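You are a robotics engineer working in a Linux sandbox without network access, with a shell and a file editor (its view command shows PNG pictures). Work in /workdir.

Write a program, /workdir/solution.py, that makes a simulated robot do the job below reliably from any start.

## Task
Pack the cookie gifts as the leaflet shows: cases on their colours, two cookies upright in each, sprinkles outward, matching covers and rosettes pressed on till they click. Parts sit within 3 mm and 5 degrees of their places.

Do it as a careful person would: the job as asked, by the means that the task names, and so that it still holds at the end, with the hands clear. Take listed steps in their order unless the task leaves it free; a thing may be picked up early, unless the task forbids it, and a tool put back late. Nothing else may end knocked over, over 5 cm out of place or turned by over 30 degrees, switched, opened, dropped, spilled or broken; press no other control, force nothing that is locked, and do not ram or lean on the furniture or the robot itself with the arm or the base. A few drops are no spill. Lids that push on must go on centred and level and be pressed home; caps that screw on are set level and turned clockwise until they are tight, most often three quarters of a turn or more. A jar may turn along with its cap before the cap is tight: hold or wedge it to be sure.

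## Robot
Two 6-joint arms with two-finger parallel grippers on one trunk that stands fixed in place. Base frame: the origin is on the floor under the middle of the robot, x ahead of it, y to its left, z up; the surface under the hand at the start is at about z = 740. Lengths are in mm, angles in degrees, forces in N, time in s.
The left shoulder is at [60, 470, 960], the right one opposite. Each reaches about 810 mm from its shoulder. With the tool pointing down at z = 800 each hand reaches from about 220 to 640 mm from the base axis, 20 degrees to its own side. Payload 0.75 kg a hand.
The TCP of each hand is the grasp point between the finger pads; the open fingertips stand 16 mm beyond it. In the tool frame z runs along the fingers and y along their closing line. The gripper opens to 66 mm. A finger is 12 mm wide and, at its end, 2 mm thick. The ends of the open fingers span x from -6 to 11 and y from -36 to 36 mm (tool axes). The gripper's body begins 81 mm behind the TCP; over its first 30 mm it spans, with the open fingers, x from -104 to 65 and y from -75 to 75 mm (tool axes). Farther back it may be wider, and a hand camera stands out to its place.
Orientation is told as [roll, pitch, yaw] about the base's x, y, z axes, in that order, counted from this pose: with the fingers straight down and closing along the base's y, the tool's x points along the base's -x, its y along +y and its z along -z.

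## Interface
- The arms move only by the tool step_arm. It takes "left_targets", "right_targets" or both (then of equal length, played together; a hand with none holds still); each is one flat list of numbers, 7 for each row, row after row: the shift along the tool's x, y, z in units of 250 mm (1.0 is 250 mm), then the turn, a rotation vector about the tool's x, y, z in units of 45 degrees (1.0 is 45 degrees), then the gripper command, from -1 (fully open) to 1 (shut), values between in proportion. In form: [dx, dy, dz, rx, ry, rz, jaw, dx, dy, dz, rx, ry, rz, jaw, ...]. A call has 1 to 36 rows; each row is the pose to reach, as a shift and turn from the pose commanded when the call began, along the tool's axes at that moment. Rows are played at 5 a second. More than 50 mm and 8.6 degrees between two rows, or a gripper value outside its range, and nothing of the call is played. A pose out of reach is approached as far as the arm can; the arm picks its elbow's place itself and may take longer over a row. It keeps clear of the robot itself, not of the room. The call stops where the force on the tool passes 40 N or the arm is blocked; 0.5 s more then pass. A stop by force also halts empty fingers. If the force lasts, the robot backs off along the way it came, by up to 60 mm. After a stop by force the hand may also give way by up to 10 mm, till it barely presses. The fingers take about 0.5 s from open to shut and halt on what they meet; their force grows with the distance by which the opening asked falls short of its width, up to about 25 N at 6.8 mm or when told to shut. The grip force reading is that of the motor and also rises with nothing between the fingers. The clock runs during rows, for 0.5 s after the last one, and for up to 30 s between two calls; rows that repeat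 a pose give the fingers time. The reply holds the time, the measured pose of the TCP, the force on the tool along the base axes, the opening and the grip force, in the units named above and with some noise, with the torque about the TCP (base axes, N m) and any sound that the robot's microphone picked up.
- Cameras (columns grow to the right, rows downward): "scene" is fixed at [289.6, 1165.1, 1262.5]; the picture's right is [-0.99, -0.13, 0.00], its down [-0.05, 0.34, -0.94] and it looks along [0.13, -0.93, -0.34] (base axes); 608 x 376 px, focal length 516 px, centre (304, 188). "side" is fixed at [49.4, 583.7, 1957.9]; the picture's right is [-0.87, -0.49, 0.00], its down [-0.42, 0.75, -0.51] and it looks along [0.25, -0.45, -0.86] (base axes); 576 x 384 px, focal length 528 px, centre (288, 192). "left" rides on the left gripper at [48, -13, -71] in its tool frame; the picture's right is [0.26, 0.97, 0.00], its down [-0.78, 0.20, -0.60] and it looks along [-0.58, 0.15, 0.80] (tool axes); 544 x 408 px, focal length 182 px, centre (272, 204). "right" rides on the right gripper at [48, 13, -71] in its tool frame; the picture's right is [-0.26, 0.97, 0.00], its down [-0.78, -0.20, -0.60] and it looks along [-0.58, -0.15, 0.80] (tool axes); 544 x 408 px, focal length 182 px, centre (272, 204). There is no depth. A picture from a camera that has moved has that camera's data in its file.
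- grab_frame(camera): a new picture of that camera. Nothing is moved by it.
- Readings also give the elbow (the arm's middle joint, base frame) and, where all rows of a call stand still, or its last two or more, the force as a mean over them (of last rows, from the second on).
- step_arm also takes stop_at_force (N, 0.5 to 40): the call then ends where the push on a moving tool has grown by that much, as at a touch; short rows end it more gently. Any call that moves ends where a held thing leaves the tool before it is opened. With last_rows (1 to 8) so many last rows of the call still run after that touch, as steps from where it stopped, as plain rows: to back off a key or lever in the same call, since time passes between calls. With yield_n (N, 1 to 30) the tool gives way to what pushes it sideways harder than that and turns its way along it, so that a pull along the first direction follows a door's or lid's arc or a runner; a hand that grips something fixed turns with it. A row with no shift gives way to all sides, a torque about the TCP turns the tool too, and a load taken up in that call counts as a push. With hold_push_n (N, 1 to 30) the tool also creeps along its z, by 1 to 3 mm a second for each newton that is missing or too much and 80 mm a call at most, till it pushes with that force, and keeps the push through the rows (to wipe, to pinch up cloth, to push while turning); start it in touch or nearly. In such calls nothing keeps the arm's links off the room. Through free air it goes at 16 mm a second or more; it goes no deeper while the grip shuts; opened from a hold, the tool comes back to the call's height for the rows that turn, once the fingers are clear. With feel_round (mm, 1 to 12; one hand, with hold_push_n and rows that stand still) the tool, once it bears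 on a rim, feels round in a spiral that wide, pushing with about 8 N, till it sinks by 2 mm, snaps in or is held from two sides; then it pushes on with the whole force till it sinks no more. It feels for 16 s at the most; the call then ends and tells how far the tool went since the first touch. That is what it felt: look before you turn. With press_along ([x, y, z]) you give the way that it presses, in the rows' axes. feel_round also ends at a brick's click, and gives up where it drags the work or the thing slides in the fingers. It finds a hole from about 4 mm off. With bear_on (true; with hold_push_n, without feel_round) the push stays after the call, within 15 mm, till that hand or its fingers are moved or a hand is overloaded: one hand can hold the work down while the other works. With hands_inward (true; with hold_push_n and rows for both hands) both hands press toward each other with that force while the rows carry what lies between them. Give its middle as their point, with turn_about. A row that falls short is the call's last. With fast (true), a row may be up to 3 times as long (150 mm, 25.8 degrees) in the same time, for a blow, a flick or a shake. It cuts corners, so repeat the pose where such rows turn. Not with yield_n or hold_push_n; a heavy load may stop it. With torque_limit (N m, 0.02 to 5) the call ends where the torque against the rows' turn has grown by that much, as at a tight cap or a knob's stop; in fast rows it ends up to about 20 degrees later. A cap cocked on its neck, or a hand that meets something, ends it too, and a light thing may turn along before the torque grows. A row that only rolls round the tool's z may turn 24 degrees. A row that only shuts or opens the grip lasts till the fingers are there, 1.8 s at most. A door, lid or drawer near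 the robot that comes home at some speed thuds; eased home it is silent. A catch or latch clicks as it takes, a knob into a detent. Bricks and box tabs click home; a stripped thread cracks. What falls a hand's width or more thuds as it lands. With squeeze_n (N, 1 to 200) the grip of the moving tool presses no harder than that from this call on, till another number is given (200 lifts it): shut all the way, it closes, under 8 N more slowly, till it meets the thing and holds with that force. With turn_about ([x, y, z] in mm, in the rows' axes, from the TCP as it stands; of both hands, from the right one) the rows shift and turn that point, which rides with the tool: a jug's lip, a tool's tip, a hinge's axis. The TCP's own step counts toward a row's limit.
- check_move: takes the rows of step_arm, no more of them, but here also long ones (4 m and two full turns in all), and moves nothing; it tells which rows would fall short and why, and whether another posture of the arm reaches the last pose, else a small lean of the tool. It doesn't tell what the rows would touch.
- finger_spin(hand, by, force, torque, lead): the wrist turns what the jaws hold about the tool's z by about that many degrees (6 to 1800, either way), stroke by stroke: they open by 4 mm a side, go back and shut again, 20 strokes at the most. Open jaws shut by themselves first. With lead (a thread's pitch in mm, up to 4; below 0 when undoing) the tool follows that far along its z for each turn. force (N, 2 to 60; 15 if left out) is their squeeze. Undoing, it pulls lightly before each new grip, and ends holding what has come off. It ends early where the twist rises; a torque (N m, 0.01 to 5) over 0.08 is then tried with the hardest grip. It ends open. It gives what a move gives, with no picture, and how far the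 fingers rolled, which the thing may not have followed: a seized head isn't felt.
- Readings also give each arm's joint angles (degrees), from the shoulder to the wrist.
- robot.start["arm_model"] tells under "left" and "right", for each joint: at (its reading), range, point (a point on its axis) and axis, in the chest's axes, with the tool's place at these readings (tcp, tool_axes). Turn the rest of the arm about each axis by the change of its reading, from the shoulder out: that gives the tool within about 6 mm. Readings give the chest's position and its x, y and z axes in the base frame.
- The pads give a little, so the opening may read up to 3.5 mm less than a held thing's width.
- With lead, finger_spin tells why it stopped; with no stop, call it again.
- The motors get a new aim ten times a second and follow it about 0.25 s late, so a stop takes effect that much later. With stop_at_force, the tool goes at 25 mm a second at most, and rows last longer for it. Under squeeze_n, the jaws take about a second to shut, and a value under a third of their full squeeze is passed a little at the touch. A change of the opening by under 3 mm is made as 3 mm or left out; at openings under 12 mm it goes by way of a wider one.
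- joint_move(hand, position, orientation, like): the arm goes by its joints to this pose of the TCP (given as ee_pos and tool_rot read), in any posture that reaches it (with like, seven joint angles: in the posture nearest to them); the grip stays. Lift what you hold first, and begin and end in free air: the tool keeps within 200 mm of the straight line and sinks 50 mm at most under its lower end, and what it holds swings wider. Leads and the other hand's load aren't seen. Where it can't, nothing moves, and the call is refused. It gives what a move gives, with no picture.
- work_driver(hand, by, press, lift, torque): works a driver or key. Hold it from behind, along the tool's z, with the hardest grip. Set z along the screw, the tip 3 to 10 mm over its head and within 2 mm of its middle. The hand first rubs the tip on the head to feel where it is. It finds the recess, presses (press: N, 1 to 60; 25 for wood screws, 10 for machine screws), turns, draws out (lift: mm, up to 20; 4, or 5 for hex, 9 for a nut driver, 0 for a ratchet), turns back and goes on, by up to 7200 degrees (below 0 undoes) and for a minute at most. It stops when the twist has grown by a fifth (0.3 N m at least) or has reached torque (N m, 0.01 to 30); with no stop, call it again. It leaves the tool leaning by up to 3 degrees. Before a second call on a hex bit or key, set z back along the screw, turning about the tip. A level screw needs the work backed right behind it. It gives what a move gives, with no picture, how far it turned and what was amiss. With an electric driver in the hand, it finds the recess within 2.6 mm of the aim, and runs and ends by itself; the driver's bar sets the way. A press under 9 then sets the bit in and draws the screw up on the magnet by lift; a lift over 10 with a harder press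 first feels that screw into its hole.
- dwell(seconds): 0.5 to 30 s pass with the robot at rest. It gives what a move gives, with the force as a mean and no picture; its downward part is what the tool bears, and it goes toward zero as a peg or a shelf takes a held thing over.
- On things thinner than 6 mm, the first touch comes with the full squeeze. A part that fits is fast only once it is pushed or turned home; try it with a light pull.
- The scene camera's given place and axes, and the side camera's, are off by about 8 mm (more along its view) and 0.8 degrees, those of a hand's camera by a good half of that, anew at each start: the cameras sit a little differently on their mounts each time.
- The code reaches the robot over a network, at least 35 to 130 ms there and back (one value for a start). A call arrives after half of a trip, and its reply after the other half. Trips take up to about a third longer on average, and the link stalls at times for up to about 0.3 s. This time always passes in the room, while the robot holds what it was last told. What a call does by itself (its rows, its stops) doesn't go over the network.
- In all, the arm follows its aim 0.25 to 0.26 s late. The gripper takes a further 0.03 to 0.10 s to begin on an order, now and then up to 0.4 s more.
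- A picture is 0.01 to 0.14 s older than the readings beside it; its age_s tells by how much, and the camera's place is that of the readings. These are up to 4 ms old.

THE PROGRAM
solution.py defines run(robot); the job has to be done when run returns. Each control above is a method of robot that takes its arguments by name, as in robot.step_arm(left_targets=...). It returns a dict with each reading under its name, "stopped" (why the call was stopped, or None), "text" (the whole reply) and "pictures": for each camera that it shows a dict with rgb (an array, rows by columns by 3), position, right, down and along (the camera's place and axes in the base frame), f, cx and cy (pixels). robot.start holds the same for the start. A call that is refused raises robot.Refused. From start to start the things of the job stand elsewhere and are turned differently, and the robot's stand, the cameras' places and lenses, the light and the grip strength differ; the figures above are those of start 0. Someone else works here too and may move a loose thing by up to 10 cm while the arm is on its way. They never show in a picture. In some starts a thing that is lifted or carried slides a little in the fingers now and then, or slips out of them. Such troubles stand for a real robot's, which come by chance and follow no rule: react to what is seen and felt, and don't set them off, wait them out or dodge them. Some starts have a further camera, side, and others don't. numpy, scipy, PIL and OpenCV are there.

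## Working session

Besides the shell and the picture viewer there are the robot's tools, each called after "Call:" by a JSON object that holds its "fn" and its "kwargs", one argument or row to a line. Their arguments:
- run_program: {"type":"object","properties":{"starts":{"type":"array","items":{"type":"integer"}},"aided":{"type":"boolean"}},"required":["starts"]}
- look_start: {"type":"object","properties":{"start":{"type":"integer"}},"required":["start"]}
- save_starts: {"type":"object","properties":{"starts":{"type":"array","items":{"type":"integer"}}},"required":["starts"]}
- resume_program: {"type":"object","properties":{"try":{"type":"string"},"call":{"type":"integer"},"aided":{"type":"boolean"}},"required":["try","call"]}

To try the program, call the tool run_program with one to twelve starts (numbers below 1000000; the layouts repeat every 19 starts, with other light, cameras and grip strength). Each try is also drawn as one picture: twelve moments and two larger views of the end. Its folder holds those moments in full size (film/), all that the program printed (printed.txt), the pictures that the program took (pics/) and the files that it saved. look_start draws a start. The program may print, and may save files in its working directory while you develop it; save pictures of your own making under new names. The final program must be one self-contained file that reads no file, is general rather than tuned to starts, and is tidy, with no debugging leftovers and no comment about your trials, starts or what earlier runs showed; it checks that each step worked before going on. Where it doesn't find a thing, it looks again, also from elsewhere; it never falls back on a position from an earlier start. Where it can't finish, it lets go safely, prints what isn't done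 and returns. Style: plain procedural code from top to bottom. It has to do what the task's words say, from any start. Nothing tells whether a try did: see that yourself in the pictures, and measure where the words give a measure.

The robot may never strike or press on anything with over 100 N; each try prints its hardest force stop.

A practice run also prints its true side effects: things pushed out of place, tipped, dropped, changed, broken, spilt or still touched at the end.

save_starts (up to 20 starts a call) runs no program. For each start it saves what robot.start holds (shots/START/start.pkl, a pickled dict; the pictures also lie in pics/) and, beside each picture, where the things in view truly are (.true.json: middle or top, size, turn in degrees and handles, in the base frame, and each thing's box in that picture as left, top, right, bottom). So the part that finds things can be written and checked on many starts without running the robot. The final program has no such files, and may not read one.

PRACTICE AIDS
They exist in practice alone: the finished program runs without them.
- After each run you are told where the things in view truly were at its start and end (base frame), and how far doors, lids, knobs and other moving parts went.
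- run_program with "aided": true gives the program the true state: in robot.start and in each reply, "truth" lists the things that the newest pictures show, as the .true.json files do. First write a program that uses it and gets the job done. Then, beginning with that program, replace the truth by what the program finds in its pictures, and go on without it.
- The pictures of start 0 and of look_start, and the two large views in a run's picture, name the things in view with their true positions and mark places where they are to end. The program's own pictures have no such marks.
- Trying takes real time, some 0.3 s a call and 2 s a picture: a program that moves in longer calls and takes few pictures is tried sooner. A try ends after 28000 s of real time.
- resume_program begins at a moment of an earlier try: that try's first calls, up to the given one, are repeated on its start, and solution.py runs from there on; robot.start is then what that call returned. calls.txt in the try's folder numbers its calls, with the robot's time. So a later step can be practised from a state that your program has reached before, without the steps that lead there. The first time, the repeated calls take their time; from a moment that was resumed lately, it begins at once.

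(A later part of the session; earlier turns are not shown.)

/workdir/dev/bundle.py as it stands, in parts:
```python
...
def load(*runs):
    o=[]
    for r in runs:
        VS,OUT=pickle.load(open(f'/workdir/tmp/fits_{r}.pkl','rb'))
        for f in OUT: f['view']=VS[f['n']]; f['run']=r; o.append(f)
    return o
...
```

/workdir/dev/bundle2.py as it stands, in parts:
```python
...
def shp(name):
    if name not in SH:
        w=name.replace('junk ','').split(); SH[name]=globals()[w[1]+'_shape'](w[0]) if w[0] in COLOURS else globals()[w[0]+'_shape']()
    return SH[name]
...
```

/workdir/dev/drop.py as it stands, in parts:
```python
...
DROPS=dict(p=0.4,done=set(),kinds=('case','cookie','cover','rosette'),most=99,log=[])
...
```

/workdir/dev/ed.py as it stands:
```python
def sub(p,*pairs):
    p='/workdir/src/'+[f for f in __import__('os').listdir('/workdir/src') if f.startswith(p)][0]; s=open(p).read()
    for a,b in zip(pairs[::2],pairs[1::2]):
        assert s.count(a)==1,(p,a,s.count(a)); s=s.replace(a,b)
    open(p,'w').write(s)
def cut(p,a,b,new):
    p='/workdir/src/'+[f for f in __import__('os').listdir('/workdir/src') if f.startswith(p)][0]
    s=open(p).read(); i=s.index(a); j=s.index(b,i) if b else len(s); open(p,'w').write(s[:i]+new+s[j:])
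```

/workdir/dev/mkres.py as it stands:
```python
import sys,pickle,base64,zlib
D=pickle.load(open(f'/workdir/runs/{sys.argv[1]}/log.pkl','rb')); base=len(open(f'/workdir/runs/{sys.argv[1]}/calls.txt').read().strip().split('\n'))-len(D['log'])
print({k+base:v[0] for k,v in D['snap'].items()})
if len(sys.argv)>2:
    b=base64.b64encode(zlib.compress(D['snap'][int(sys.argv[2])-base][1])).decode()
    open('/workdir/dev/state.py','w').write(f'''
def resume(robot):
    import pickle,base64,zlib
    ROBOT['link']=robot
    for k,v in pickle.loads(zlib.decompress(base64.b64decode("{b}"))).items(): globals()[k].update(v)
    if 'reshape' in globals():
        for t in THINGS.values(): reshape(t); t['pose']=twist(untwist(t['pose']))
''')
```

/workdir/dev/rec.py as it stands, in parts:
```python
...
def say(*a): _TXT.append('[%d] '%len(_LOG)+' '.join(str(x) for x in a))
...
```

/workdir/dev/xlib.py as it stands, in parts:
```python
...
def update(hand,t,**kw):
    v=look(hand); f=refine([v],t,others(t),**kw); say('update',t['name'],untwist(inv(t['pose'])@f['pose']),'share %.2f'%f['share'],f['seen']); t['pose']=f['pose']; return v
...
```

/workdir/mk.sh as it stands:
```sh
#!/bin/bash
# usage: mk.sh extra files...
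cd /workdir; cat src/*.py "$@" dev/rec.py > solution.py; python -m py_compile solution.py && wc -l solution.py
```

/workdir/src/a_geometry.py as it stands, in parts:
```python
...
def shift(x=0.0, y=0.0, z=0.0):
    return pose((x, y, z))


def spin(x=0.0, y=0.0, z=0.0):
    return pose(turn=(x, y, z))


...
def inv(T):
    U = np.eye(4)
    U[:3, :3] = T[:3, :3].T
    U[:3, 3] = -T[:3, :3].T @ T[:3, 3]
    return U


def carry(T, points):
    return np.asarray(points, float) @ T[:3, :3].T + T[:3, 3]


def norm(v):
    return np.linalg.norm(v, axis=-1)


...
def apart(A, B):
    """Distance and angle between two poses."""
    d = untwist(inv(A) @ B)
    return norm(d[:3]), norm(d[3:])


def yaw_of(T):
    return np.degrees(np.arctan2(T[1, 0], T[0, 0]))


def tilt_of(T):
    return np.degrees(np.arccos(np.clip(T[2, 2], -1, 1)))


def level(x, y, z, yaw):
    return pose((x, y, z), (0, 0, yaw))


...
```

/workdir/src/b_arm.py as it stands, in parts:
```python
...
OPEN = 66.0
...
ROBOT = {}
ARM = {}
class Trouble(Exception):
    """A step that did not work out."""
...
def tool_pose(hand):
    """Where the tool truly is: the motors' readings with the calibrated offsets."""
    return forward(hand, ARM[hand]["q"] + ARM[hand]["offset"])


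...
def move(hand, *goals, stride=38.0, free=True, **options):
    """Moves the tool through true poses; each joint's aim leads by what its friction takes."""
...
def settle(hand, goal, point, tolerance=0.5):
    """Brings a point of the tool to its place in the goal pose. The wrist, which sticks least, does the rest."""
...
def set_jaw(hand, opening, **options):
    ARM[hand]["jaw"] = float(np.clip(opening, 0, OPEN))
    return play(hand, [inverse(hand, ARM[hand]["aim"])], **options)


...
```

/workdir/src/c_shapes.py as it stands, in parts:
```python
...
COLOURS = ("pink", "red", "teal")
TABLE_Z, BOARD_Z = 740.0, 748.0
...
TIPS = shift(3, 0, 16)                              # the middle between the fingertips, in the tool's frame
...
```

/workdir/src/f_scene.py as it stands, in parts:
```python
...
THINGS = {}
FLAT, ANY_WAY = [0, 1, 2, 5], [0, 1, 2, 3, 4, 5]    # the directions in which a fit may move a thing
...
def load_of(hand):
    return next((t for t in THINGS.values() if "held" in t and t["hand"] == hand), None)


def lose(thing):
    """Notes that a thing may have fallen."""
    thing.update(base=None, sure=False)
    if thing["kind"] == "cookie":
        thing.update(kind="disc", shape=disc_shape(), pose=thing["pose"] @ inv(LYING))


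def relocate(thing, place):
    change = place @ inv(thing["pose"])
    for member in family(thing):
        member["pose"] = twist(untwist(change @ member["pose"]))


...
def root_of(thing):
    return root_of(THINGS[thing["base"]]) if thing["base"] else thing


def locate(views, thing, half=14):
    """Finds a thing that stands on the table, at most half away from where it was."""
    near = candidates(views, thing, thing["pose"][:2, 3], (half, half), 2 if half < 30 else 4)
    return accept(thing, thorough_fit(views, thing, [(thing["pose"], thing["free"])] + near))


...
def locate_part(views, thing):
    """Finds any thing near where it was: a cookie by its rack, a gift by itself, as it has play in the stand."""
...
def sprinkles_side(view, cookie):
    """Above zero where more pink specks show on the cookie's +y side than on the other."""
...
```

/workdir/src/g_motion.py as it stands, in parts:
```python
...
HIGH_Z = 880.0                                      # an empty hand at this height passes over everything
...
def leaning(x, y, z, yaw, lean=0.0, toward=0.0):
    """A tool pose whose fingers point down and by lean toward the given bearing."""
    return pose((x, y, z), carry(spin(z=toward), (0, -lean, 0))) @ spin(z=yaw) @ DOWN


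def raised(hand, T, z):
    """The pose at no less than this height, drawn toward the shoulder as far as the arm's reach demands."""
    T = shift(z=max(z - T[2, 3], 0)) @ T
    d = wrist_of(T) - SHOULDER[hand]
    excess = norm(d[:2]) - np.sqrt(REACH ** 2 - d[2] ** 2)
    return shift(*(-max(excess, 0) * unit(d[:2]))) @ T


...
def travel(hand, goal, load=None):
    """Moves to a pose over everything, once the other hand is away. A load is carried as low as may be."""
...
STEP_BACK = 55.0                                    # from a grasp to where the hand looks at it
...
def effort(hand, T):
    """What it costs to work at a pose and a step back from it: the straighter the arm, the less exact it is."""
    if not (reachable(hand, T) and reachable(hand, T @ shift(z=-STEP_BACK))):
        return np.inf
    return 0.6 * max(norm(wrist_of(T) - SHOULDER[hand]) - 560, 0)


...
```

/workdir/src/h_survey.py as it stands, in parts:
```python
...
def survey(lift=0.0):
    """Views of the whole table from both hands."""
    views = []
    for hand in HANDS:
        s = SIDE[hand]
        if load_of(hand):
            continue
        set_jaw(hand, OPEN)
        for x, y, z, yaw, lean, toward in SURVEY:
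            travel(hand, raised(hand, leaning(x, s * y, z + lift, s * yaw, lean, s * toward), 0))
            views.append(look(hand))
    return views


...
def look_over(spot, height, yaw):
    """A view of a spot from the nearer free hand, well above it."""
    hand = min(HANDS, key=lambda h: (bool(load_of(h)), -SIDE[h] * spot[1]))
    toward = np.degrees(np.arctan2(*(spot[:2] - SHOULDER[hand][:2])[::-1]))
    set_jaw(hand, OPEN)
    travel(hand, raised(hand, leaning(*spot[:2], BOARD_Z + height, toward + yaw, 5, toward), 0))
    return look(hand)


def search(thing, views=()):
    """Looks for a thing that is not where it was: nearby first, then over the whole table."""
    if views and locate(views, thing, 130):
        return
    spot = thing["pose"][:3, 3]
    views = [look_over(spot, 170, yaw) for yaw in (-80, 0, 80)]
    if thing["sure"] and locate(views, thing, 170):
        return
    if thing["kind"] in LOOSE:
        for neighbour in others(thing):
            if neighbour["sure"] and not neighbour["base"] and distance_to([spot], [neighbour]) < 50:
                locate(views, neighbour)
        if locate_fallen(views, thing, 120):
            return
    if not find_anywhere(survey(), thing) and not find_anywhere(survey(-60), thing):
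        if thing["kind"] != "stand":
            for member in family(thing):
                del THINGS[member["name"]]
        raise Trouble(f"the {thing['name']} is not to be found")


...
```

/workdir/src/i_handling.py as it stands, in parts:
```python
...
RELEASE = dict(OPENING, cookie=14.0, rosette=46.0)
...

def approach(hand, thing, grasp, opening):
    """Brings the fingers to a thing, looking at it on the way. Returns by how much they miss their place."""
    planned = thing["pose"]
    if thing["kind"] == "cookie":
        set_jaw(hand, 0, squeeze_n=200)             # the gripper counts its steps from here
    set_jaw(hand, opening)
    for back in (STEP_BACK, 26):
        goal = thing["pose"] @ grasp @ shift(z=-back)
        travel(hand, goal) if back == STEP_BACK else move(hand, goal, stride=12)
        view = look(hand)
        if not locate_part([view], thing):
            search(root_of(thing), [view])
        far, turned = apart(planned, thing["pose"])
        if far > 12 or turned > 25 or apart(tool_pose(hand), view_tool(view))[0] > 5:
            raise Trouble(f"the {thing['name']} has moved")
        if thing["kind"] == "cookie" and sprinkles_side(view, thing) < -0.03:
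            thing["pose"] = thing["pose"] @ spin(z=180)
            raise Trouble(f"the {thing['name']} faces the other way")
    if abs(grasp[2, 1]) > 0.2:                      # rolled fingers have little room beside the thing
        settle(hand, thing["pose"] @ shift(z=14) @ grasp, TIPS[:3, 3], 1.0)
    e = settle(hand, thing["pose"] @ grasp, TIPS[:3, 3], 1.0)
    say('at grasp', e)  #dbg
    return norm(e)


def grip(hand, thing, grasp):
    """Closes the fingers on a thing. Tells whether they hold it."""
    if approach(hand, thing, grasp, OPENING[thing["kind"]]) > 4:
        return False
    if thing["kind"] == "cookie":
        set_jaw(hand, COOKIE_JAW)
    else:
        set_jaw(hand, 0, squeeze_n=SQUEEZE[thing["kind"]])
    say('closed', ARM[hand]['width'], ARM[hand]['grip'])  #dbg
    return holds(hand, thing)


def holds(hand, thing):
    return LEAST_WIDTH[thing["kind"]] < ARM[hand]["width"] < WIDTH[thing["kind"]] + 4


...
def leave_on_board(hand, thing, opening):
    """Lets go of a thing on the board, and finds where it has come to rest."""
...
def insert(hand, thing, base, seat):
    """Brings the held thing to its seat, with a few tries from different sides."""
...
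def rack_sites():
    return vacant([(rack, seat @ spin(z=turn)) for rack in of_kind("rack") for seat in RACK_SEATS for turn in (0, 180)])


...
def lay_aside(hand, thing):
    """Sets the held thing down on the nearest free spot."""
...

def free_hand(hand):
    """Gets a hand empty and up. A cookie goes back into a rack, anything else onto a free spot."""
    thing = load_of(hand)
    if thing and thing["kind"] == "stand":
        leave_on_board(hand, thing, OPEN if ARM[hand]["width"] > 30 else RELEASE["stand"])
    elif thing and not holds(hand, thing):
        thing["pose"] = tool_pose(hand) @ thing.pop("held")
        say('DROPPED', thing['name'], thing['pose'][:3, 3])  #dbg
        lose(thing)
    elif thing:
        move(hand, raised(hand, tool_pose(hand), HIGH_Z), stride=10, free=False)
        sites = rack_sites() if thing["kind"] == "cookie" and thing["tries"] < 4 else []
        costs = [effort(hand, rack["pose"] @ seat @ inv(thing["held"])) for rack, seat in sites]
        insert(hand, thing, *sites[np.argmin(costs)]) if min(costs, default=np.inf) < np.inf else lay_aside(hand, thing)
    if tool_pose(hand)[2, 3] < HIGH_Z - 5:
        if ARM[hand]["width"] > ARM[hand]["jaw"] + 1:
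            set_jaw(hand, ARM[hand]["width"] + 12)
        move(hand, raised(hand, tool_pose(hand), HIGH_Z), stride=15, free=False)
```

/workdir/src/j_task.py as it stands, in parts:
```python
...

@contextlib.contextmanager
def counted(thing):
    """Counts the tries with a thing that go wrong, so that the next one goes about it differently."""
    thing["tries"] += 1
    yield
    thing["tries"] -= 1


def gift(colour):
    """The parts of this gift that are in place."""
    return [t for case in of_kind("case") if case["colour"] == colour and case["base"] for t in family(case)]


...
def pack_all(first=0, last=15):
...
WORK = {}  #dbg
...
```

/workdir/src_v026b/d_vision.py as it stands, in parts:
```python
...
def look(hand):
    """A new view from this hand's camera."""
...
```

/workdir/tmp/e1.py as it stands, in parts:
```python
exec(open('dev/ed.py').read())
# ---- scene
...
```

```bash
cd /workdir && cat > tmp/e2.py <<'EOF'
exec(open('dev/ed.py').read())
cut('i_','def approach','def grip','''def approach(hand, thing, grasp, opening):
    """Brings the fingers to a thing, looking at it on the way. Returns by how much they miss their place."""
    planned = thing["pose"]
    if thing["kind"] == "cookie":
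        set_jaw(hand, 0, squeeze_n=200)             # the gripper counts its steps from here
    set_jaw(hand, opening)
    travel(hand, planned @ grasp @ shift(z=-STEP_BACK))
    for back in (STEP_BACK, 26):
        if back < STEP_BACK:
            move(hand, thing["pose"] @ grasp @ shift(z=-back), stride=12)
        view = look(hand)
        seen = locate_part([view], thing)
        if not seen:
            search(root_of(thing), [view])
        far, turned = apart(planned, thing["pose"])
        if far > 12 or turned > 25:
            raise Trouble(f"the {thing['name']} has moved")
        if thing["kind"] == "cookie" and sprinkles_side(view, thing) < -0.03:
            thing["pose"] = thing["pose"] @ spin(z=180)
            raise Trouble(f"the {thing['name']} faces the other way")
        if not seen:
            travel(hand, thing["pose"] @ grasp @ shift(z=-STEP_BACK))
            set_jaw(hand, opening)
    if abs(grasp[2, 1]) > 0.2:                      # rolled fingers have little room beside the thing
        settle(hand, thing["pose"] @ shift(z=14) @ grasp, TIPS[:3, 3], 1.0)
    e = settle(hand, thing["pose"] @ grasp, TIPS[:3, 3], 1.0)
    say('at grasp', e)  #dbg
    return norm(e)


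''')
cut('i_','def free_hand',None,'''def put_back(hand, cookie):
    """Puts the held cookie back into a rack, or else aside."""
    sites = rack_sites()
    costs = [effort(hand, rack["pose"] @ seat @ inv(cookie["held"])) for rack, seat in sites]
    if cookie["tries"] > 3 or min(costs, default=np.inf) == np.inf:
        return lay_aside(hand, cookie)
    with counted(cookie):
        insert(hand, cookie, *sites[np.argmin(costs)])


def free_hand(hand):
    """Gets a hand empty and up after a step went wrong."""
    thing = load_of(hand)
    if not thing:
        pass
    elif thing["kind"] == "stand":
        leave_on_board(hand, thing, OPEN if ARM[hand]["width"] > 30 else RELEASE["stand"])
    elif not holds(hand, thing):
        thing["pose"] = tool_pose(hand) @ thing.pop("held")
        say('DROPPED', thing['name'], thing['pose'][:3, 3])  #dbg
        lose(thing)
    elif thing["kind"] == "cookie":
        put_back(hand, thing)
    else:
        lay_aside(hand, thing)
    if tool_pose(hand)[2, 3] < HIGH_Z - 5:
        set_jaw(hand, ARM[hand]["width"] + 12)
        move(hand, raised(hand, tool_pose(hand), HIGH_Z), stride=15, free=False)
''')
sub('h_','''    set_jaw(hand, OPEN)
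    travel(hand, raised(hand, leaning(*spot[:2], BOARD_Z + height, toward + yaw, 5, toward), 0))
''','''    travel(hand, raised(hand, leaning(*spot[:2], BOARD_Z + height, toward + yaw, 5, toward), 0))
    set_jaw(hand, OPEN)
''','''    if views and locate(views, thing, 130):
        return
''','''    if thing["kind"] == "cookie":
        lose(thing)
    if views and locate(views, thing, 130):
        return
''')
cut('j_','@contextlib.contextmanager','def gift','')
sub('f_','def relocate(thing, place):','''@contextlib.contextmanager
def counted(thing):
    """Counts the tries with a thing that go wrong, so that the next one goes about it differently."""
    thing["tries"] += 1
    yield
    thing["tries"] -= 1


def relocate(thing, place):''')
EOF
python tmp/e2.py && ./mk.sh; cat dev/bundle.py | head -40; python - <<'EOF'
import json,glob
for f in glob.glob('/workdir/shots/0/pics/*side.true.json'): 
    d=json.load(open(f)); print(type(d)); print(str(d)[:900])
EOF
```

```text
1979 solution.py
exec(open('/workdir/dev/replay.py').read()); exec(source())
def load(*runs):
    o=[]
    for r in runs:
        VS,OUT=pickle.load(open(f'/workdir/tmp/fits_{r}.pkl','rb'))
        for f in OUT: f['view']=VS[f['n']]; f['run']=r; o.append(f)
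    return o
def vw(f): v=f['view']; return dict(v,image=v['image'].astype(np.float32))
def bundle(fs,make,D,names,iters=5,spread=(5,5,1.0,.3,.3,5),verbose=True):
    for it in range(iters):
        A=np.zeros((len(names),)*2); b=np.zeros(len(names)); tot=0; good=0; cache={}; res=[]
        for f in fs:
            key=f['colour']
            if key not in cache: cache[key]=[make(D,key)]+[make({**D,k:D[k]+.01},key) for k in names]
            form,*pert=cache[key]; v=vw(f); f.setdefault('x',np.zeros(6)); P0=f.setdefault('p0',f['pose'])
            seen=inv(v['camera'])@P0@twist(f['x']); ids,pix,nrm=outline(v,form,seen,f['solids']); off,J=match(v,form,seen,f['solids'],2.5)
            if len(off)<20: continue
            G=np.array([np.sum((project(v,carry(seen,p['points'][ids]))-pix)*nrm,1)/.01 for p in pert]).T
            ok=~np.isnan(off); w=1/(1+(off[ok]/.7)**2)**2; r,J,G=off[ok],J[ok],G[ok]; pr=np.diag(1/np.square(f.get('spread',spread)))
            H=np.linalg.inv(J.T*w@J+pr); g=J.T*w@r-pr@f['x']; C=G.T*w@J
            A+=G.T*w@G-C@H@C.T; b+=G.T*w@r-C@H@g; f['upd']=(H,g,C); tot+=len(off); good+=np.sum(abs(r)<.5); f['res']=(ids,off)
        d=np.linalg.solve(A+np.eye(len(names))*2,b)
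        for k,x in zip(names,d): D[k]+=x
        for f in fs:
            if 'upd' in f: H,g,C=f.pop('upd'); f['x']=f['x']+H@(g-C.T@d)
        if verbose and it in(0,iters-1): print('%.3f'%(good/tot),{k:round(float(D[k]),2) for k in names})
def groups(fs,form,cuts):
    ids=np.concatenate([f['res'][0] for f in fs if 'res' in f]); off=np.concatenate([f['res'][1] for f in fs if 'res' in f])
    for name,(a,b) in cuts.items():
        o=off[(ids>=a)&(ids<b)]; g=o[~np.isnan(o)]
        if len(g): print('  %-14s n %5d found %.2f med %.2f  q25 %.2f q75 %.2f'%(name,len(o),len(g)/len(o),*np.percentile(g,[50,25,75])))
<class 'dict'>
{'time_s': 0.0, 'things': [{'name': 'gift display stand', 'centre': [485.0, -20.0, 758.0], 'size': [290.0, 84.0, 20.0], 'yaw': -90.0, 'tilt': 0, 'foot_top_z': [748.0, 768.0], 'box': [213, 148, 273, 236]}, {'name': 'pink cookie case', 'centre': [310.0, -136.0, 760.0], 'size': [71.0, 51.0, 24.0], 'yaw': 87.0, 'tilt': 0, 'foot_top_z': [748.0, 772.0], 'box': [320, 164, 349, 194]}, {'name': 'gift cookie', 'centre': [459.0, 210.0, 780.0], 'size': [54.0, 54.0, 8.0], 'yaw': -90.0, 'tilt': 90, 'foot_top_z': [753.0, 807.0], 'box': [209, 244, 223, 266]}, {'name': 'gift cookie', 'centre': [459.0, -250.0, 780.0], 'size': [54.0, 54.0, 8.0], 'yaw': -90.0, 'tilt': 90, 'foot_top_z': [753.0, 807.0], 'box': [300, 113, 310, 133]}, {'name': 'red cookie case', 'centre': [583.0, -55.0, 760.0], 'size': [71.0, 51.0, 24.0], 'yaw': -116.0, 'tilt': 0, 'foot_top_z': [748.0, 772.0], 'box': [216, 152, 248, 175]}, {'na
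```

```bash
cd /workdir && cat > dev/dry.py <<'EOF'
# dry run of the planning, with teleporting moves
import pickle,sys,glob,time,random
exec(open('/workdir/dev/bundle2.py').read())
np.set_printoptions(precision=0,suppress=True)
RUNS={}
for r in sorted(glob.glob('/workdir/runs/02[256]_*')):
    try: D=pickle.load(open(r+'/log.pkl','rb'))
    except Exception: continue
    s=[v for v in D['snap'].values() if v[0]==0]
    if s: RUNS[int(r.split('start')[1])%19]=s[0][1]
OUT=[]
def say(*a):
    if a[0] in('FETCH','DRAG','TROUBLE','SLIDE'): OUT.append(' '.join(str(x) for x in a))
def snap(*a): pass
def truth(*a): pass
def setup(k):
    S=pickle.loads(RUNS[k]); THINGS.clear(); THINGS.update(S['THINGS']); ARM.update(S['ARM']); WORK.clear(); OUT.clear()
    for t in THINGS.values(): t['shape']=shp(t['name']); t['tries']=0
    class L: Refused=KeyboardInterrupt
    ROBOT.update(link=L,upset=False,heard='')
def pick(h,t,g): t['base']=None
def set_down(h,t,s): t.update(pose=s,free=FLAT)
def drag(t,h,touch,pull): t.update(pose=shift(*pull)@level(*t['pose'][:2,3],BOARD_Z,yaw_of(t['pose'])),free=FLAT)
def insert(h,t,b,s): t.update(pose=b['pose']@s,base=b['name'],free=FLAT)
def slide_stand(route): relocate(THINGS['stand'],route[-1])
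def free_hand(h): pass
def find_lost(): pass
print=lambda *a,_p=print: None if str(a[0]).startswith('Trouble') else _p(*a)
EOF
cat > tmp/dr1.py <<'EOF'
exec(open('/workdir/dev/dry.py').read())
for k in map(int,sys.argv[1:]):
    setup(k); t0=time.time(); pack_all(0,3); print(k,[len(gift(c)) for c in COLOURS],'%.0fs'%(time.time()-t0)); print('   '+'\n   '.join(OUT))
EOF
(python tmp/dr1.py 0 1 2 3 4 5 6 7 8 9 > tmp/o1.txt 2>&1 &) ; python tmp/dr1.py 10 11 12 13 14 15 16 17 18 > tmp/o2.txt 2>&1; sleep 20; cat tmp/o1.txt tmp/o2.txt
```

```text
0 [1, 1, 1] 3s
   FETCH pink case right cost 5 lean 6 [ 411. -385.] 27
   FETCH teal case left cost 11 lean 6 [433. 315.] -29
1 [1, 1, 1] 5s
   FETCH pink case right cost 5 lean 6 [ 340. -223.] 76
   FETCH red case left cost 5 lean 0 [345. 277.] 10
   FETCH teal case left cost 11 lean 6 [347. 417.] 4
2 [1, 1, 1] 4s
   FETCH pink case right cost 11 lean 6 [ 368. -315.] -2
   FETCH teal case left cost 5 lean 12 [334. 225.] -166
   FETCH red case right cost 77 lean 42 [516. -14.] 59
3 [1, 1, 1] 3s
   FETCH teal case left cost 5 lean 0 [405. 253.] 21
   FETCH red case left cost 69 lean 48 [525. -47.] -91
4 [1, 1, 1] 4s
   FETCH pink case right cost 5 lean 0 [ 495. -255.] 90
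   FETCH red case left cost 11 lean 6 [354. 304.] -107
   FETCH teal case left cost 5 lean 6 [353. 404.] -25
5 [1, 1, 1] 2s
   FETCH teal case right cost 11 lean 6 [ 339. -237.] 9
   FETCH pink case right cost 64 lean 30 [518. -56.] 18
6 [1, 1, 1] 0s
   DRAG teal case [595.  73.] left lean 32 [-61.  35.   0.]
7 [1, 1, 1] 4s
   FETCH red case left cost 5 lean 0 [431. 428.] 64
   FETCH pink case right cost 5 lean 0 [ 395. -231.] 137
   FETCH teal case left cost 5 lean 0 [340. 289.] 0
8 [1, 1, 1] 3s
   FETCH red case left cost 5 lean 0 [341. 219.] -174
   FETCH teal case right cost 5 lean 0 [ 366. -301.] -32
9 [1, 1, 1] 4s
   FETCH red case left cost 5 lean 0 [290. 211.] 2
   FETCH teal case right cost 5 lean 0 [ 292. -329.] -67
   FETCH pink case right cost 11 lean 6 [ 322. -408.] 24
10 [1, 1, 1] 3s
   FETCH pink case right cost 5 lean 0 [ 344. -227.] -79
   FETCH red case right cost 58 lean 42 [523. -26.] 68
11 [1, 1, 1] 2s
   FETCH pink case right cost 11 lean 0 [ 367. -228.] 82
12 [1, 1, 1] 4s
   FETCH pink case right cost 5 lean 0 [ 426. -308.] -6
   FETCH teal case left cost 5 lean 6 [319. 332.] -32
   FETCH red case left cost 5 lean 0 [379. 392.] 137
13 [1, 1, 1] 2s
   FETCH teal case left cost 5 lean 0 [348. 225.] -14
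14 [1, 1, 1] 3s
   FETCH red case left cost 11 lean 6 [408. 403.] -105
   FETCH pink case right cost 5 lean 0 [ 456. -277.] -16
15 [1, 1, 1] 2s
   FETCH teal case left cost 5 lean 0 [341. 223.] -90
   FETCH red case left cost 90 lean 49 [523.   4.] -58
16 [1, 1, 1] 2s
   FETCH teal case right cost 5 lean 0 [ 356. -332.] -167
17 [1, 1, 1] 2s
   FETCH red case left cost 5 lean 6 [373. 313.] -63
   FETCH teal case left cost 66 lean 42 [510. -26.] -91
18 [1, 1, 1] 2s
   FETCH teal case left cost 9 lean 6 [334. 228.] -167
```

```bash
cd /workdir && sed -i "s/ROBOT\['link'\]=robot/ROBOT.update(link=robot,heard='',upset=False)/; s/reshape(t); t\['pose'\]/reshape(t); t.setdefault('tries',0); t['pose']/" dev/mkres.py && cat > dev/x11.py <<'EOF'

_run0=run; _fl=find_lost
def find_lost():
    lost=[t for t in THINGS.values() if not t['sure']]
    if lost: snap('lost '+lost[0]['name'])
    _fl()
    for t in lost:
        k='cookie' if t['kind']=='disc' else t['kind']; c=carry(t['pose'],(0,0,t['shape']['high'][2]/2))
        us=[u for u in ROBOT.get('truth') or [] if u['name'].split()[-1]==k and (t['colour'] or '') in u['name']]
        u=min(us,key=lambda u:norm(u['centre']-c)) if us else dict(centre=c*0,tilt=None)
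        say('FOUND',t['name'],t['kind'],c.round(),'tilt %.0f'%tilt_of(t['pose']),'true off',(u['centre']-c).round(1),u['tilt'])
def run(robot):
    _rnd.seed(int(robot.start['left_ee_pos'][0]*1000+robot.start['right_ee_pos'][1]*10)+1)
    DROPS.update(p=0.14)
    _run0(robot)
    print(DROPS['log'])
EOF
./mk.sh dev/drop.py dev/x11.py; cat sy.sh
```

```text
2020 solution.py
#!/bin/bash
# sy.sh run [from] [to]
sed -n "${2:-1},${3:-9999}p" /workdir/runs/$1/say.txt | sed 's/  */ /g;s/\[ /[/g;s/ \]/]/g;s/ None//;s/ \[\]$//;s/\.0,/,/g;s/\.0\]/]/g' | cut -c1-${W:-170}
```

Call:
{"fn": "run_program", "kwargs": {
  "starts": [6,2],
  "aided": true
}}

```text
start 6: the program ran to its end; ended at 1192 s after 787 calls; force stops 0; side effects: cg cookie broken; picture: runs/027_start6/film.png
truly, at the start (base frame, mm): gift display stand middle [491.0, -22.0, 758.0], turned -89.0 degrees; pink cookie case middle [351.0, -278.0, 760.0], turned 77.0 degrees; gift cookie middle [460.0, 208.0, 780.0], turned -89.0 degrees; gift cookie middle [470.0, -252.0, 780.0], turned -89.0 degrees; red cookie case middle [333.0, 218.0, 760.0], turned 43.0 degrees; gift cookie middle [496.0, 208.0, 780.0], turned -89.0 degrees; gift cookie middle [506.0, -252.0, 780.0], turned -89.0 degrees; teal cookie case middle [594.0, 76.0, 760.0], turned 69.0 degrees; gift cookie middle [532.0, 209.0, 780.0], turned -89.0 degrees; gift cookie middle [542.0, -251.0, 780.0], turned -89.0 degrees; pink striped cover middle [379.0, -374.0, 774.0], turned -82.0 degrees; gold rosette middle [352.0, 318.0, 755.0], turned 29.0 degrees; red striped cover middle [627.0, -295.0, 774.0], turned 154.0 degrees; gold rosette middle [609.0, 249.0, 755.0], turned -157.0 degrees; teal striped cover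 middle [349.0, -479.0, 770.0], turned 174.0 degrees; gold rosette middle [626.0, 337.0, 755.0], turned -45.0 degrees
truly, at the end (base frame, mm): gift display stand middle [477.0, -14.0, 758.0], turned -82.0 degrees; pink cookie case middle [464.0, 77.0, 772.0], turned 98.0 degrees; gift cookie middle [503.0, -105.0, 791.0], turned 98.0 degrees; gift cookie middle [476.0, -105.0, 791.0], turned -82.0 degrees; red cookie case middle [476.0, -15.0, 772.0], turned 98.0 degrees; gift cookie middle [-8404.0, 4100.0, -60000.0], turned -92.0 degrees; gift cookie middle [463.0, -17.0, 791.0], turned -82.0 degrees; teal cookie case middle [490.0, -106.0, 772.0], turned 98.0 degrees; gift cookie middle [450.0, 73.0, 796.0], turned -82.0 degrees; gift cookie middle [477.0, 78.0, 790.0], turned 98.0 degrees; pink striped cover middle [464.0, 77.0, 805.0], turned -83.0 degrees; gold rosette middle [465.0, 77.0, 833.0], turned 6.0 degrees; red striped cover middle [628.0, -295.0, 774.0], turned 154.0 degrees; gold rosette middle [610.0, 249.0, 755.0], turned -157.0 degrees; teal striped cover middle [490.0, -106.0, 803.0], turned -83.0 degrees; gold rosette middle [490.0, -106.0, 832.0], turned -83.0 degrees
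Trouble: the teal case has moved.
Trouble: the teal case is out of reach.
Trouble: the teal case has moved.
Trouble: the held thing left the tool.
Trouble: the held thing left the tool.
Trouble: the cookie 4 does not sit right.
Trouble: the fingers missed the cookie 6.
Trouble: the cookie 5 is out of reach.
Trouble: the cookie 5 is out of reach.
Trouble: the cookie 5 is out of reach.
Trouble: the cookie 5 is out of reach.
Trouble: the cookie 5 is out of reach.
Trouble: the cookie 5 is out of reach.
Trouble: the cookie 5 is out of reach.
The pink gift is packed.
Not done: the red gift lacks its cookie, cover, rosette.
The teal gift is packed.
['cookie 6', 'cookie 5']

start 2: the program ran to its end; ended at 2651 s after 1339 calls; force stops 0; side effects: none; picture: runs/027_start2/film.png
truly, at the start (base frame, mm): gift display stand middle [482.0, -92.0, 758.0], turned -89.0 degrees; pink cookie case middle [316.0, -189.0, 760.0], turned -121.0 degrees; gift cookie middle [453.0, 137.0, 780.0], turned -89.0 degrees; gift cookie middle [460.0, -323.0, 780.0], turned -89.0 degrees; red cookie case middle [581.0, -12.0, 760.0], turned -91.0 degrees; gift cookie middle [489.0, 138.0, 780.0], turned -89.0 degrees; gift cookie middle [496.0, -322.0, 780.0], turned -89.0 degrees; teal cookie case middle [330.0, -83.0, 760.0], turned 104.0 degrees; gift cookie middle [525.0, 138.0, 780.0], turned -89.0 degrees; gift cookie middle [532.0, -322.0, 780.0], turned -89.0 degrees; pink striped cover middle [486.0, -549.0, 771.0], turned 87.0 degrees; gold rosette middle [495.0, 233.0, 755.0], turned 5.0 degrees; red striped cover middle [656.0, -437.0, 772.0], turned -170.0 degrees; gold rosette middle [507.0, 296.0, 755.0], turned 96.0 degrees; teal striped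 cover middle [344.0, -413.0, 774.0], turned 62.0 degrees; gold rosette middle [299.0, 292.0, 755.0], turned 21.0 degrees
truly, at the end (base frame, mm): gift display stand middle [483.0, -93.0, 758.0], turned -91.0 degrees; pink cookie case middle [484.0, -1.0, 772.0], turned -89.0 degrees; gift cookie middle [422.0, 227.0, 752.0], turned -147.0 degrees; gift cookie middle [467.0, -183.0, 791.0], turned -91.0 degrees; red cookie case middle [483.0, -93.0, 772.0], turned -91.0 degrees; gift cookie middle [490.0, 135.0, 781.0], turned -88.0 degrees; gift cookie middle [469.0, -92.0, 791.0], turned -91.0 degrees; teal cookie case middle [481.0, -184.0, 772.0], turned 89.0 degrees; gift cookie middle [471.0, -3.0, 791.0], turned -89.0 degrees; gift cookie middle [499.0, -2.0, 791.0], turned 91.0 degrees; pink striped cover middle [484.0, -1.0, 803.0], turned 91.0 degrees; gold rosette middle [496.0, 232.0, 755.0], turned 5.0 degrees; red striped cover middle [656.0, -438.0, 771.0], turned -170.0 degrees; gold rosette middle [508.0, 296.0, 755.0], turned 96.0 degrees; teal striped cover middle [344.0, -414.0, 774.0], turned 62.0 degrees; gold rosette middle [484.0, -1.0, 832.0], turned 0.0 degrees
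Trouble: the held thing left the tool.
Trouble: the held thing left the tool.
Trouble: the held thing left the tool.
Trouble: stopped in row 5 (left hand): the held thing left the tool; the commanded pose is now the measured one.
Trouble: the cookie 5 is out of reach.
Trouble: the cookie 6 has moved.
Trouble: the cookie 6 has moved.
Trouble: the cookie 6 has moved.
Trouble: the fingers missed the cookie 6.
Trouble: the fingers missed the cookie 5.
Trouble: the rack 2 has moved.
Trouble: the cookie 5 is out of reach.
Trouble: the cookie 5 is out of reach.
Trouble: the fingers missed the cookie 5.
Trouble: the cookie 5 is out of reach.
Trouble: the cookie 5 is out of reach.
Trouble: the cookie 5 is out of reach.
Trouble: the cookie 5 is out of reach.
Trouble: the cookie 5 is out of reach.
Trouble: the held thing left the tool.
The pink gift is packed.
Not done: the red gift lacks its cookie, cover, rosette.
Not done: the teal gift lacks its cookie, cover, rosette.
['pink case', 'teal case', 'cookie 6', 'pink cover']
```

```bash
cd /workdir && grep -n '=====\|TROUBLE\|DROP\|FOUND\|FETCH\|DRAG\|dragged\|fallen\|DELIVER\|BAD\|PLACED' runs/027_start6/say.txt | sed 's/  */ /g' | cut -c1-170 | head -90
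```

```text
11:[30] fit teal cover [ 347.7 -475.2 746.3 9.1 0. -6.5] share 0.39 col 0.70 n 211 BAD
14:[58] fit teal cover [ 347.2 -475.5 745.9 9.2 0.7 -6.9] share 0.39 col 0.68 n 384 BAD
21:[86] ===== 0 case pink
32:[101] DELIVER pink case right lean 24 cost 25
51:[126] PLACED pink case [-0.5 1. -0.4 -0.7 0.1 -0. ] share 0.96 col 0.87 n 188
54:[126] ===== 1 case teal
55:[126] DRAG teal case [594.56 74.05] left lean 32 [-60.62 35. 0. ]
59:[135] dragged [8.5, -7.6, -4.8] [-2.6 -1.1 -0.6 0.3 -0.2 0.2]
60:[139] fit teal case [-15.5 -7.1 0.5 -0. 0. 0.1] share 0.07 col 0.18 n 173 BAD
62:[139] DRAG teal case [579.14 84.9 ] left lean 24 [-67.61 18.12 0. ]
64:[142] TROUBLE the teal case has moved 
65:[144] DRAG teal case [592.97 75.75] left lean 32 [-67.61 18.12 0. ]
69:[152] dragged [6.3, -5.0, -4.4] [-0.5 -0.7 -0.2 -0. 0. 0.2]
70:[156] fit teal case [ 2.3 -10.2 -1.1 -0. 0. 1.1] share 0.08 col 0.13 n 157 BAD
71:[156] fit teal case [159.8 -50.3 0.5 -0. 0. -8.8] share 0.18 col 0.53 n 110 BAD
73:[165] DRAG teal case [590.17 76.39] left lean 28 [-67.61 18.12 0. ]
77:[175] dragged [9.0, -8.4, -4.4] [-1.5 -0.5 -1.2 0.2 -0.2 0.5]
78:[179] fit teal case [ -6.2 -15.4 0.1 0. -0. -50.1] share 0.01 col 0.07 n 142 BAD
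79:[179] fit teal case [161.7 -68.5 -0.6 -0. -0. 75.8] share 0.26 col 0.46 n 62 BAD
81:[188] DRAG teal case [588.45 76.84] left lean 28 [-67.61 18.12 0. ]
85:[196] dragged [6.4, -6.0, -4.8] [-1.1 0.2 -0.8 0.2 -0.3 0.2]
86:[200] fit teal case [ 4.2 -1.4 0.5 0. 0. -0.3] share 0.06 col 0.05 n 168 BAD
87:[200] fit teal case [ 8.7 -53.7 -1. -0. 0. 0.2] share 0.38 col 0.83 n 32 BAD
89:[209] TROUBLE the teal case is out of reach 
90:[209] DRAG teal case [584.98 77.58] left lean 28 [-67.61 18.12 0. ]
94:[217] dragged [5.6, -5.6, -4.9] [-0. -0.6 -0.7 0.2 -0.2 0.3]
95:[221] fit teal case [ 3.2 0.3 1.6 -0. -0. 0.2] share 0.07 col 0.05 n 173 BAD
97:[221] FETCH teal case left cost 66 lean 20 [524.98 96.57] 100
99:[224] TROUBLE the teal case has moved 
100:[226] DRAG teal case [582.48 79. ] left lean 24 [-67.61 18.12 0. ]
104:[235] dragged [9.4, -8.7, -4.3] [ 0.4 1. -1.3 -0.2 0.3 0.2]
105:[239] fit teal case [10.8 -7.4 -0.1 0. 0. 79.4] share 0.07 col 0.17 n 146 BAD
107:[239] DRAG teal case [579.19 79.97] left lean 24 [-67.61 18.12 0. ]
111:[247] dragged [9.7, -7.4, -4.6] [-0.7 -0.6 0.2 -0.1 0.2 -0. ]
112:[251] fit teal case [ 3.9 -9.7 0.6 -0. 0. -71.1] share 0.10 col 0.16 n 144 BAD
114:[251] FETCH teal case left cost 79 lean 25 [524.98 96.57] 101
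122:[268] DELIVER teal case left lean 20 cost 27
141:[291] PLACED teal case [ 0. 0.5 -0. -0.1 0.1 0.1] share 0.94 col 0.82 n 198
144:[291] ===== 2 case red
145:[291] DELIVER red case left lean 0 cost 1
164:[313] PLACED red case [-0.5 -0.1 -0.1 -0.3 -0.8 -0.1] share 0.99 col 0.81 n 192
167:[313] ===== 3 cookie pink
168:[313] DELIVER cookie 6 left lean 0 cost 0
177:[332] DROP cookie 6 [410. 97. 822.] w 8.0
178:[332] TROUBLE the held thing left the tool 
194:[353] PLACED cookie 6 [-0.1 -0.4 -0.4 -1.7 2.4 3. ] share 0.57 col 0.34 n 167
196:[355] DELIVER cookie 5 left lean 0 cost 0
213:[379] DROP cookie 5 [344. 90. 764.] crash w 6.5
214:[379] TROUBLE the held thing left the tool crash
215:[379] DROPPED cookie 5 [344.45 90.03 761.7 ]
217:[390] fallen flat 0.97 any 1.58 tilt 91 [342. 89. 737.]
219:[390] FOUND cookie 5 cookie [346. 89. 737.] tilt 10 true off [80.2 39.4 38.6] 90
220:[390] DELIVER cookie 4 left lean 0 cost 0
241:[413] PLACED cookie 4 [-0.2 -0.1 -0.1 -0.2 -0.7 1.5] share 0.39 col 0.77 n 163
243:[413] TROUBLE the cookie 4 does not sit right 
245:[424] fit cookie 5 [ 0. -0.5 0. 0. -0. 0.5] share 1.00 col 0.50 n 3 BAD
246:[424] fallen flat 0.91 any 1.32 tilt 91 [341. 87. 795.]
248:[424] FOUND cookie 4 cookie [345. 87. 796.] tilt 8 true off [-0.7 2.3 0. ] 90
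249:[424] DELIVER cookie 4 left lean 0 cost 0
275:[453] PLACED cookie 4 [ 0.2 0.5 0.1 1.3 -1.5 1.3] share 0.43 col 0.70 n 144
278:[453] ===== 4 cookie teal
279:[453] DELIVER cookie 3 right lean 0 cost 1
300:[478] PLACED cookie 3 [-0.8 -0.4 0.9 -0.8 -0.2 -1. ] share 0.65 col 0.73 n 164
303:[478] ===== 5 cookie red
304:[478] DELIVER cookie 2 right lean 0 cost 1
325:[504] PLACED cookie 2 [-0.7 0.8 0.4 -0.2 -1. -0.4] share 0.67 col 0.81 n 158
328:[504] ===== 6 cookie pink
329:[504] DELIVER cookie 1 right lean 20 cost 35
342:[525] fit pink case [-0. 0.1 0. 0. 0. 0. ] share 0.57 col 0.47 n 128 BAD
347:[527] fit pink case [-0.1 -0. -0. 0. 0. 0. ] share 0.57 col 0.46 n 127 BAD
350:[530] PLACED cookie 1 [-0.5 -0. 2.2 0.6 -1.5 -0.1] share 0.68 col 0.96 n 134
353:[530] ===== 7 cookie teal
354:[530] DELIVER cookie 6 left lean 28 cost 29
355:[535] fit rack 2 [-0.9 -0.5 1.1 0. 0. 0. ] share 0.50 col 0.40 n 304 BAD
356:[535] fit rack 2 [-0.9 -0.5 1.1 0. 0. 0. ] share 0.50 col 0.40 n 304 BAD
359:[549] fit rack 2 [-0.2 -0.1 0.3 0. 0. -0. ] share 0.55 col 0.42 n 260 BAD
360:[549] fit rack 2 [-0.2 -0.1 0.3 0. 0. -0. ] share 0.55 col 0.42 n 260 BAD
365:[564] TROUBLE the fingers missed the cookie 6 
367:[576] fallen flat 0.90 any 1.43 tilt 58 [360. 80. 783.]
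369:[576] FOUND cookie 6 disc [357. 79. 785.] tilt 58 true off [14.4 10. 4.8] 90
371:[585] fit cookie 5 [0. 0. 0. 0. 0. 0.] share 0.00 col 0.00 n 0 BAD
372:[585] fallen flat 0.88 any 1.27 tilt 88 [425. 127. 775.]
374:[585] FOUND cookie 6 cookie [429. 127. 775.] tilt 24 true off [-2.9 0.8 0.7] 90
375:[585] DELIVER cookie 6 left lean 28 cost 32
396:[610] PLACED cookie 6 [ 1. 0.2 0.2 1.3 3.3 -1.8] share 0.71 col 0.54 n 156
399:[610] ===== 8 cookie red
400:[610] TROUBLE the cookie 5 is out of reach 
401:[612] TROUBLE the cookie 5 is out of reach 
402:[612] TROUBLE the cookie 5 is out of reach 
403:[612] TROUBLE the cookie 5 is out of reach 
```

```bash
cd /workdir && W=130 ./sy.sh 027_start6 14 110 | grep -n -A22 'DRAG' | head -60
```

```text
42:[126] DRAG teal case [594.56 74.05] left lean 32 [-60.62 35. 0.]
43-[130] fit teal case [0.6 -1. -1.1 0. 0. -0.3] share 0.90 col 0.72 n 175 
44-[132] fit teal case [-0.1 -0.2 -0. 0. 0. -0.1] share 0.86 col 0.78 n 138 
45-[134] at grasp [0.64 0.12 0.29]
46-[135] dragged [8.5, -7.6, -4.8] [-2.6 -1.1 -0.6 0.3 -0.2 0.2]
47-[139] fit teal case [-15.5 -7.1 0.5 -0. 0. 0.1] share 0.07 col 0.18 n 173 BAD
48-[139] fit teal case [-7.3 -51.7 -1.1 -0. 0. -0.3] share 0.44 col 0.93 n 48 
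49:[139] DRAG teal case [579.14 84.9] left lean 24 [-67.61 18.12 0.]
50-[142] fit teal case [-3.4 -16.2 2.2 0. 0. 0.5] share 0.87 col 0.71 n 126 
51-[142] TROUBLE the teal case has moved 
52:[144] DRAG teal case [592.97 75.75] left lean 32 [-67.61 18.12 0.]
53-[147] fit teal case [0.3 0.1 0.3 0. 0. -0.] share 0.90 col 0.73 n 175 
54-[149] fit teal case [-0.2 0. 0.1 0. 0. -0.1] share 0.84 col 0.76 n 141 
55-[151] at grasp [0.14 -0.46 -0.05]
56-[152] dragged [6.3, -5, -4.4] [-0.5 -0.7 -0.2 -0. 0. 0.2]
57-[156] fit teal case [2.3 -10.2 -1.1 -0. 0. 1.1] share 0.08 col 0.13 n 157 BAD
58-[156] fit teal case [159.8 -50.3 0.5 -0. 0. -8.8] share 0.18 col 0.53 n 110 BAD
59-[165] fit teal case [6.3 -68.4 1.3 -0. 0. 0.2] share 0.88 col 0.83 n 625 
60:[165] DRAG teal case [590.17 76.39] left lean 28 [-67.61 18.12 0.]
61-[168] fit teal case [0.3 0.1 0.3 0. 0. -0.] share 0.89 col 0.83 n 169 
62-[170] fit teal case [0. -0.1 -0.1 0. 0. -0.1] share 0.83 col 0.85 n 138 
63-[174] at grasp [0.18 0.02 -0.08]
64-[175] dragged [9, -8.4, -4.4] [-1.5 -0.5 -1.2 0.2 -0.2 0.5]
65-[179] fit teal case [-6.2 -15.4 0.1 0. -0. -50.1] share 0.01 col 0.07 n 142 BAD
66-[179] fit teal case [161.7 -68.5 -0.6 -0. -0. 75.8] share 0.26 col 0.46 n 62 BAD
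67-[188] fit teal case [5.6 -69.5 1.6 -0. -0. -0.1] share 0.88 col 0.82 n 629 
68:[188] DRAG teal case [588.45 76.84] left lean 28 [-67.61 18.12 0.]
69-[191] fit teal case [0.6 -0.1 -0. 0. 0. 0.] share 0.91 col 0.84 n 170 
70-[193] fit teal case [-0.2 -0. 0.2 0. 0. -0.1] share 0.82 col 0.86 n 138 
71-[195] at grasp [-0.06 -0.58 0.43]
72-[196] dragged [6.4, -6, -4.8] [-1.1 0.2 -0.8 0.2 -0.3 0.2]
73-[200] fit teal case [4.2 -1.4 0.5 0. 0. -0.3] share 0.06 col 0.05 n 168 BAD
74-[200] fit teal case [8.7 -53.7 -1. -0. 0. 0.2] share 0.38 col 0.83 n 32 BAD
75-[209] fit teal case [7.2 -67.7 1.3 -0. 0. 0.3] share 0.88 col 0.82 n 626 
76-[209] TROUBLE the teal case is out of reach 
77:[209] DRAG teal case [584.98 77.58] left lean 28 [-67.61 18.12 0.]
78-[212] fit teal case [0.5 -0.1 -0. 0. 0. -0.1] share 0.89 col 0.79 n 163 
79-[214] fit teal case [0. 0.1 0.1 0. 0. -0.1] share 0.83 col 0.86 n 135 
80-[216] at grasp [0.44 -0.68 0.2]
81-[217] dragged [5.6, -5.6, -4.9] [-0. -0.6 -0.7 0.2 -0.2 0.3]
82-[221] fit teal case [3.2 0.3 1.6 -0. -0. 0.2] share 0.07 col 0.05 n 173 BAD
83-[221] fit teal case [10.6 -52.6 -0.2 -0. -0. 0.2] share 0.44 col 0.88 n 34 
84-[221] FETCH teal case left cost 66 lean 20 [524.98 96.57] 100
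85-[224] fit teal case [-4.5 -14. 1.8 -0. 0. 0.1] share 0.96 col 0.83 n 198 
86-[224] TROUBLE the teal case has moved 
87:[226] DRAG teal case [582.48 79.] left lean 24 [-67.61 18.12 0.]
88-[230] fit teal case [-0.4 -0.2 -0.1 0. -0. 0.] share 1.00 col 0.78 n 139 
89-[232] fit teal case [0.1 0.1 0.2 -0. 0. 0.] share 1.00 col 0.77 n 107 
90-[234] at grasp [-0.04 -0.95 0.81]
91-[235] dragged [9.4, -8.7, -4.3] [0.4 1. -1.3 -0.2 0.3 0.2]
92-[239] fit teal case [10.8 -7.4 -0.1 0. 0. 79.4] share 0.07 col 0.17 n 146 BAD
93-[239] fit teal case [7.3 -64.6 0.8 0. 0. 0.5] share 0.88 col 0.76 n 157 
94:[239] DRAG teal case [579.19 79.97] left lean 24 [-67.61 18.12 0.]
95-[242] fit teal case [-0.2 0.4 1. -0. 0. 0.] share 1.00 col 0.75 n 142 
96-[244] fit teal case [0.2 0.2 -0.2 0. -0. 0.] share 1.00 col 0.76 n 110 
97-[246] at grasp [-0.48 0.02 -0.28]
```

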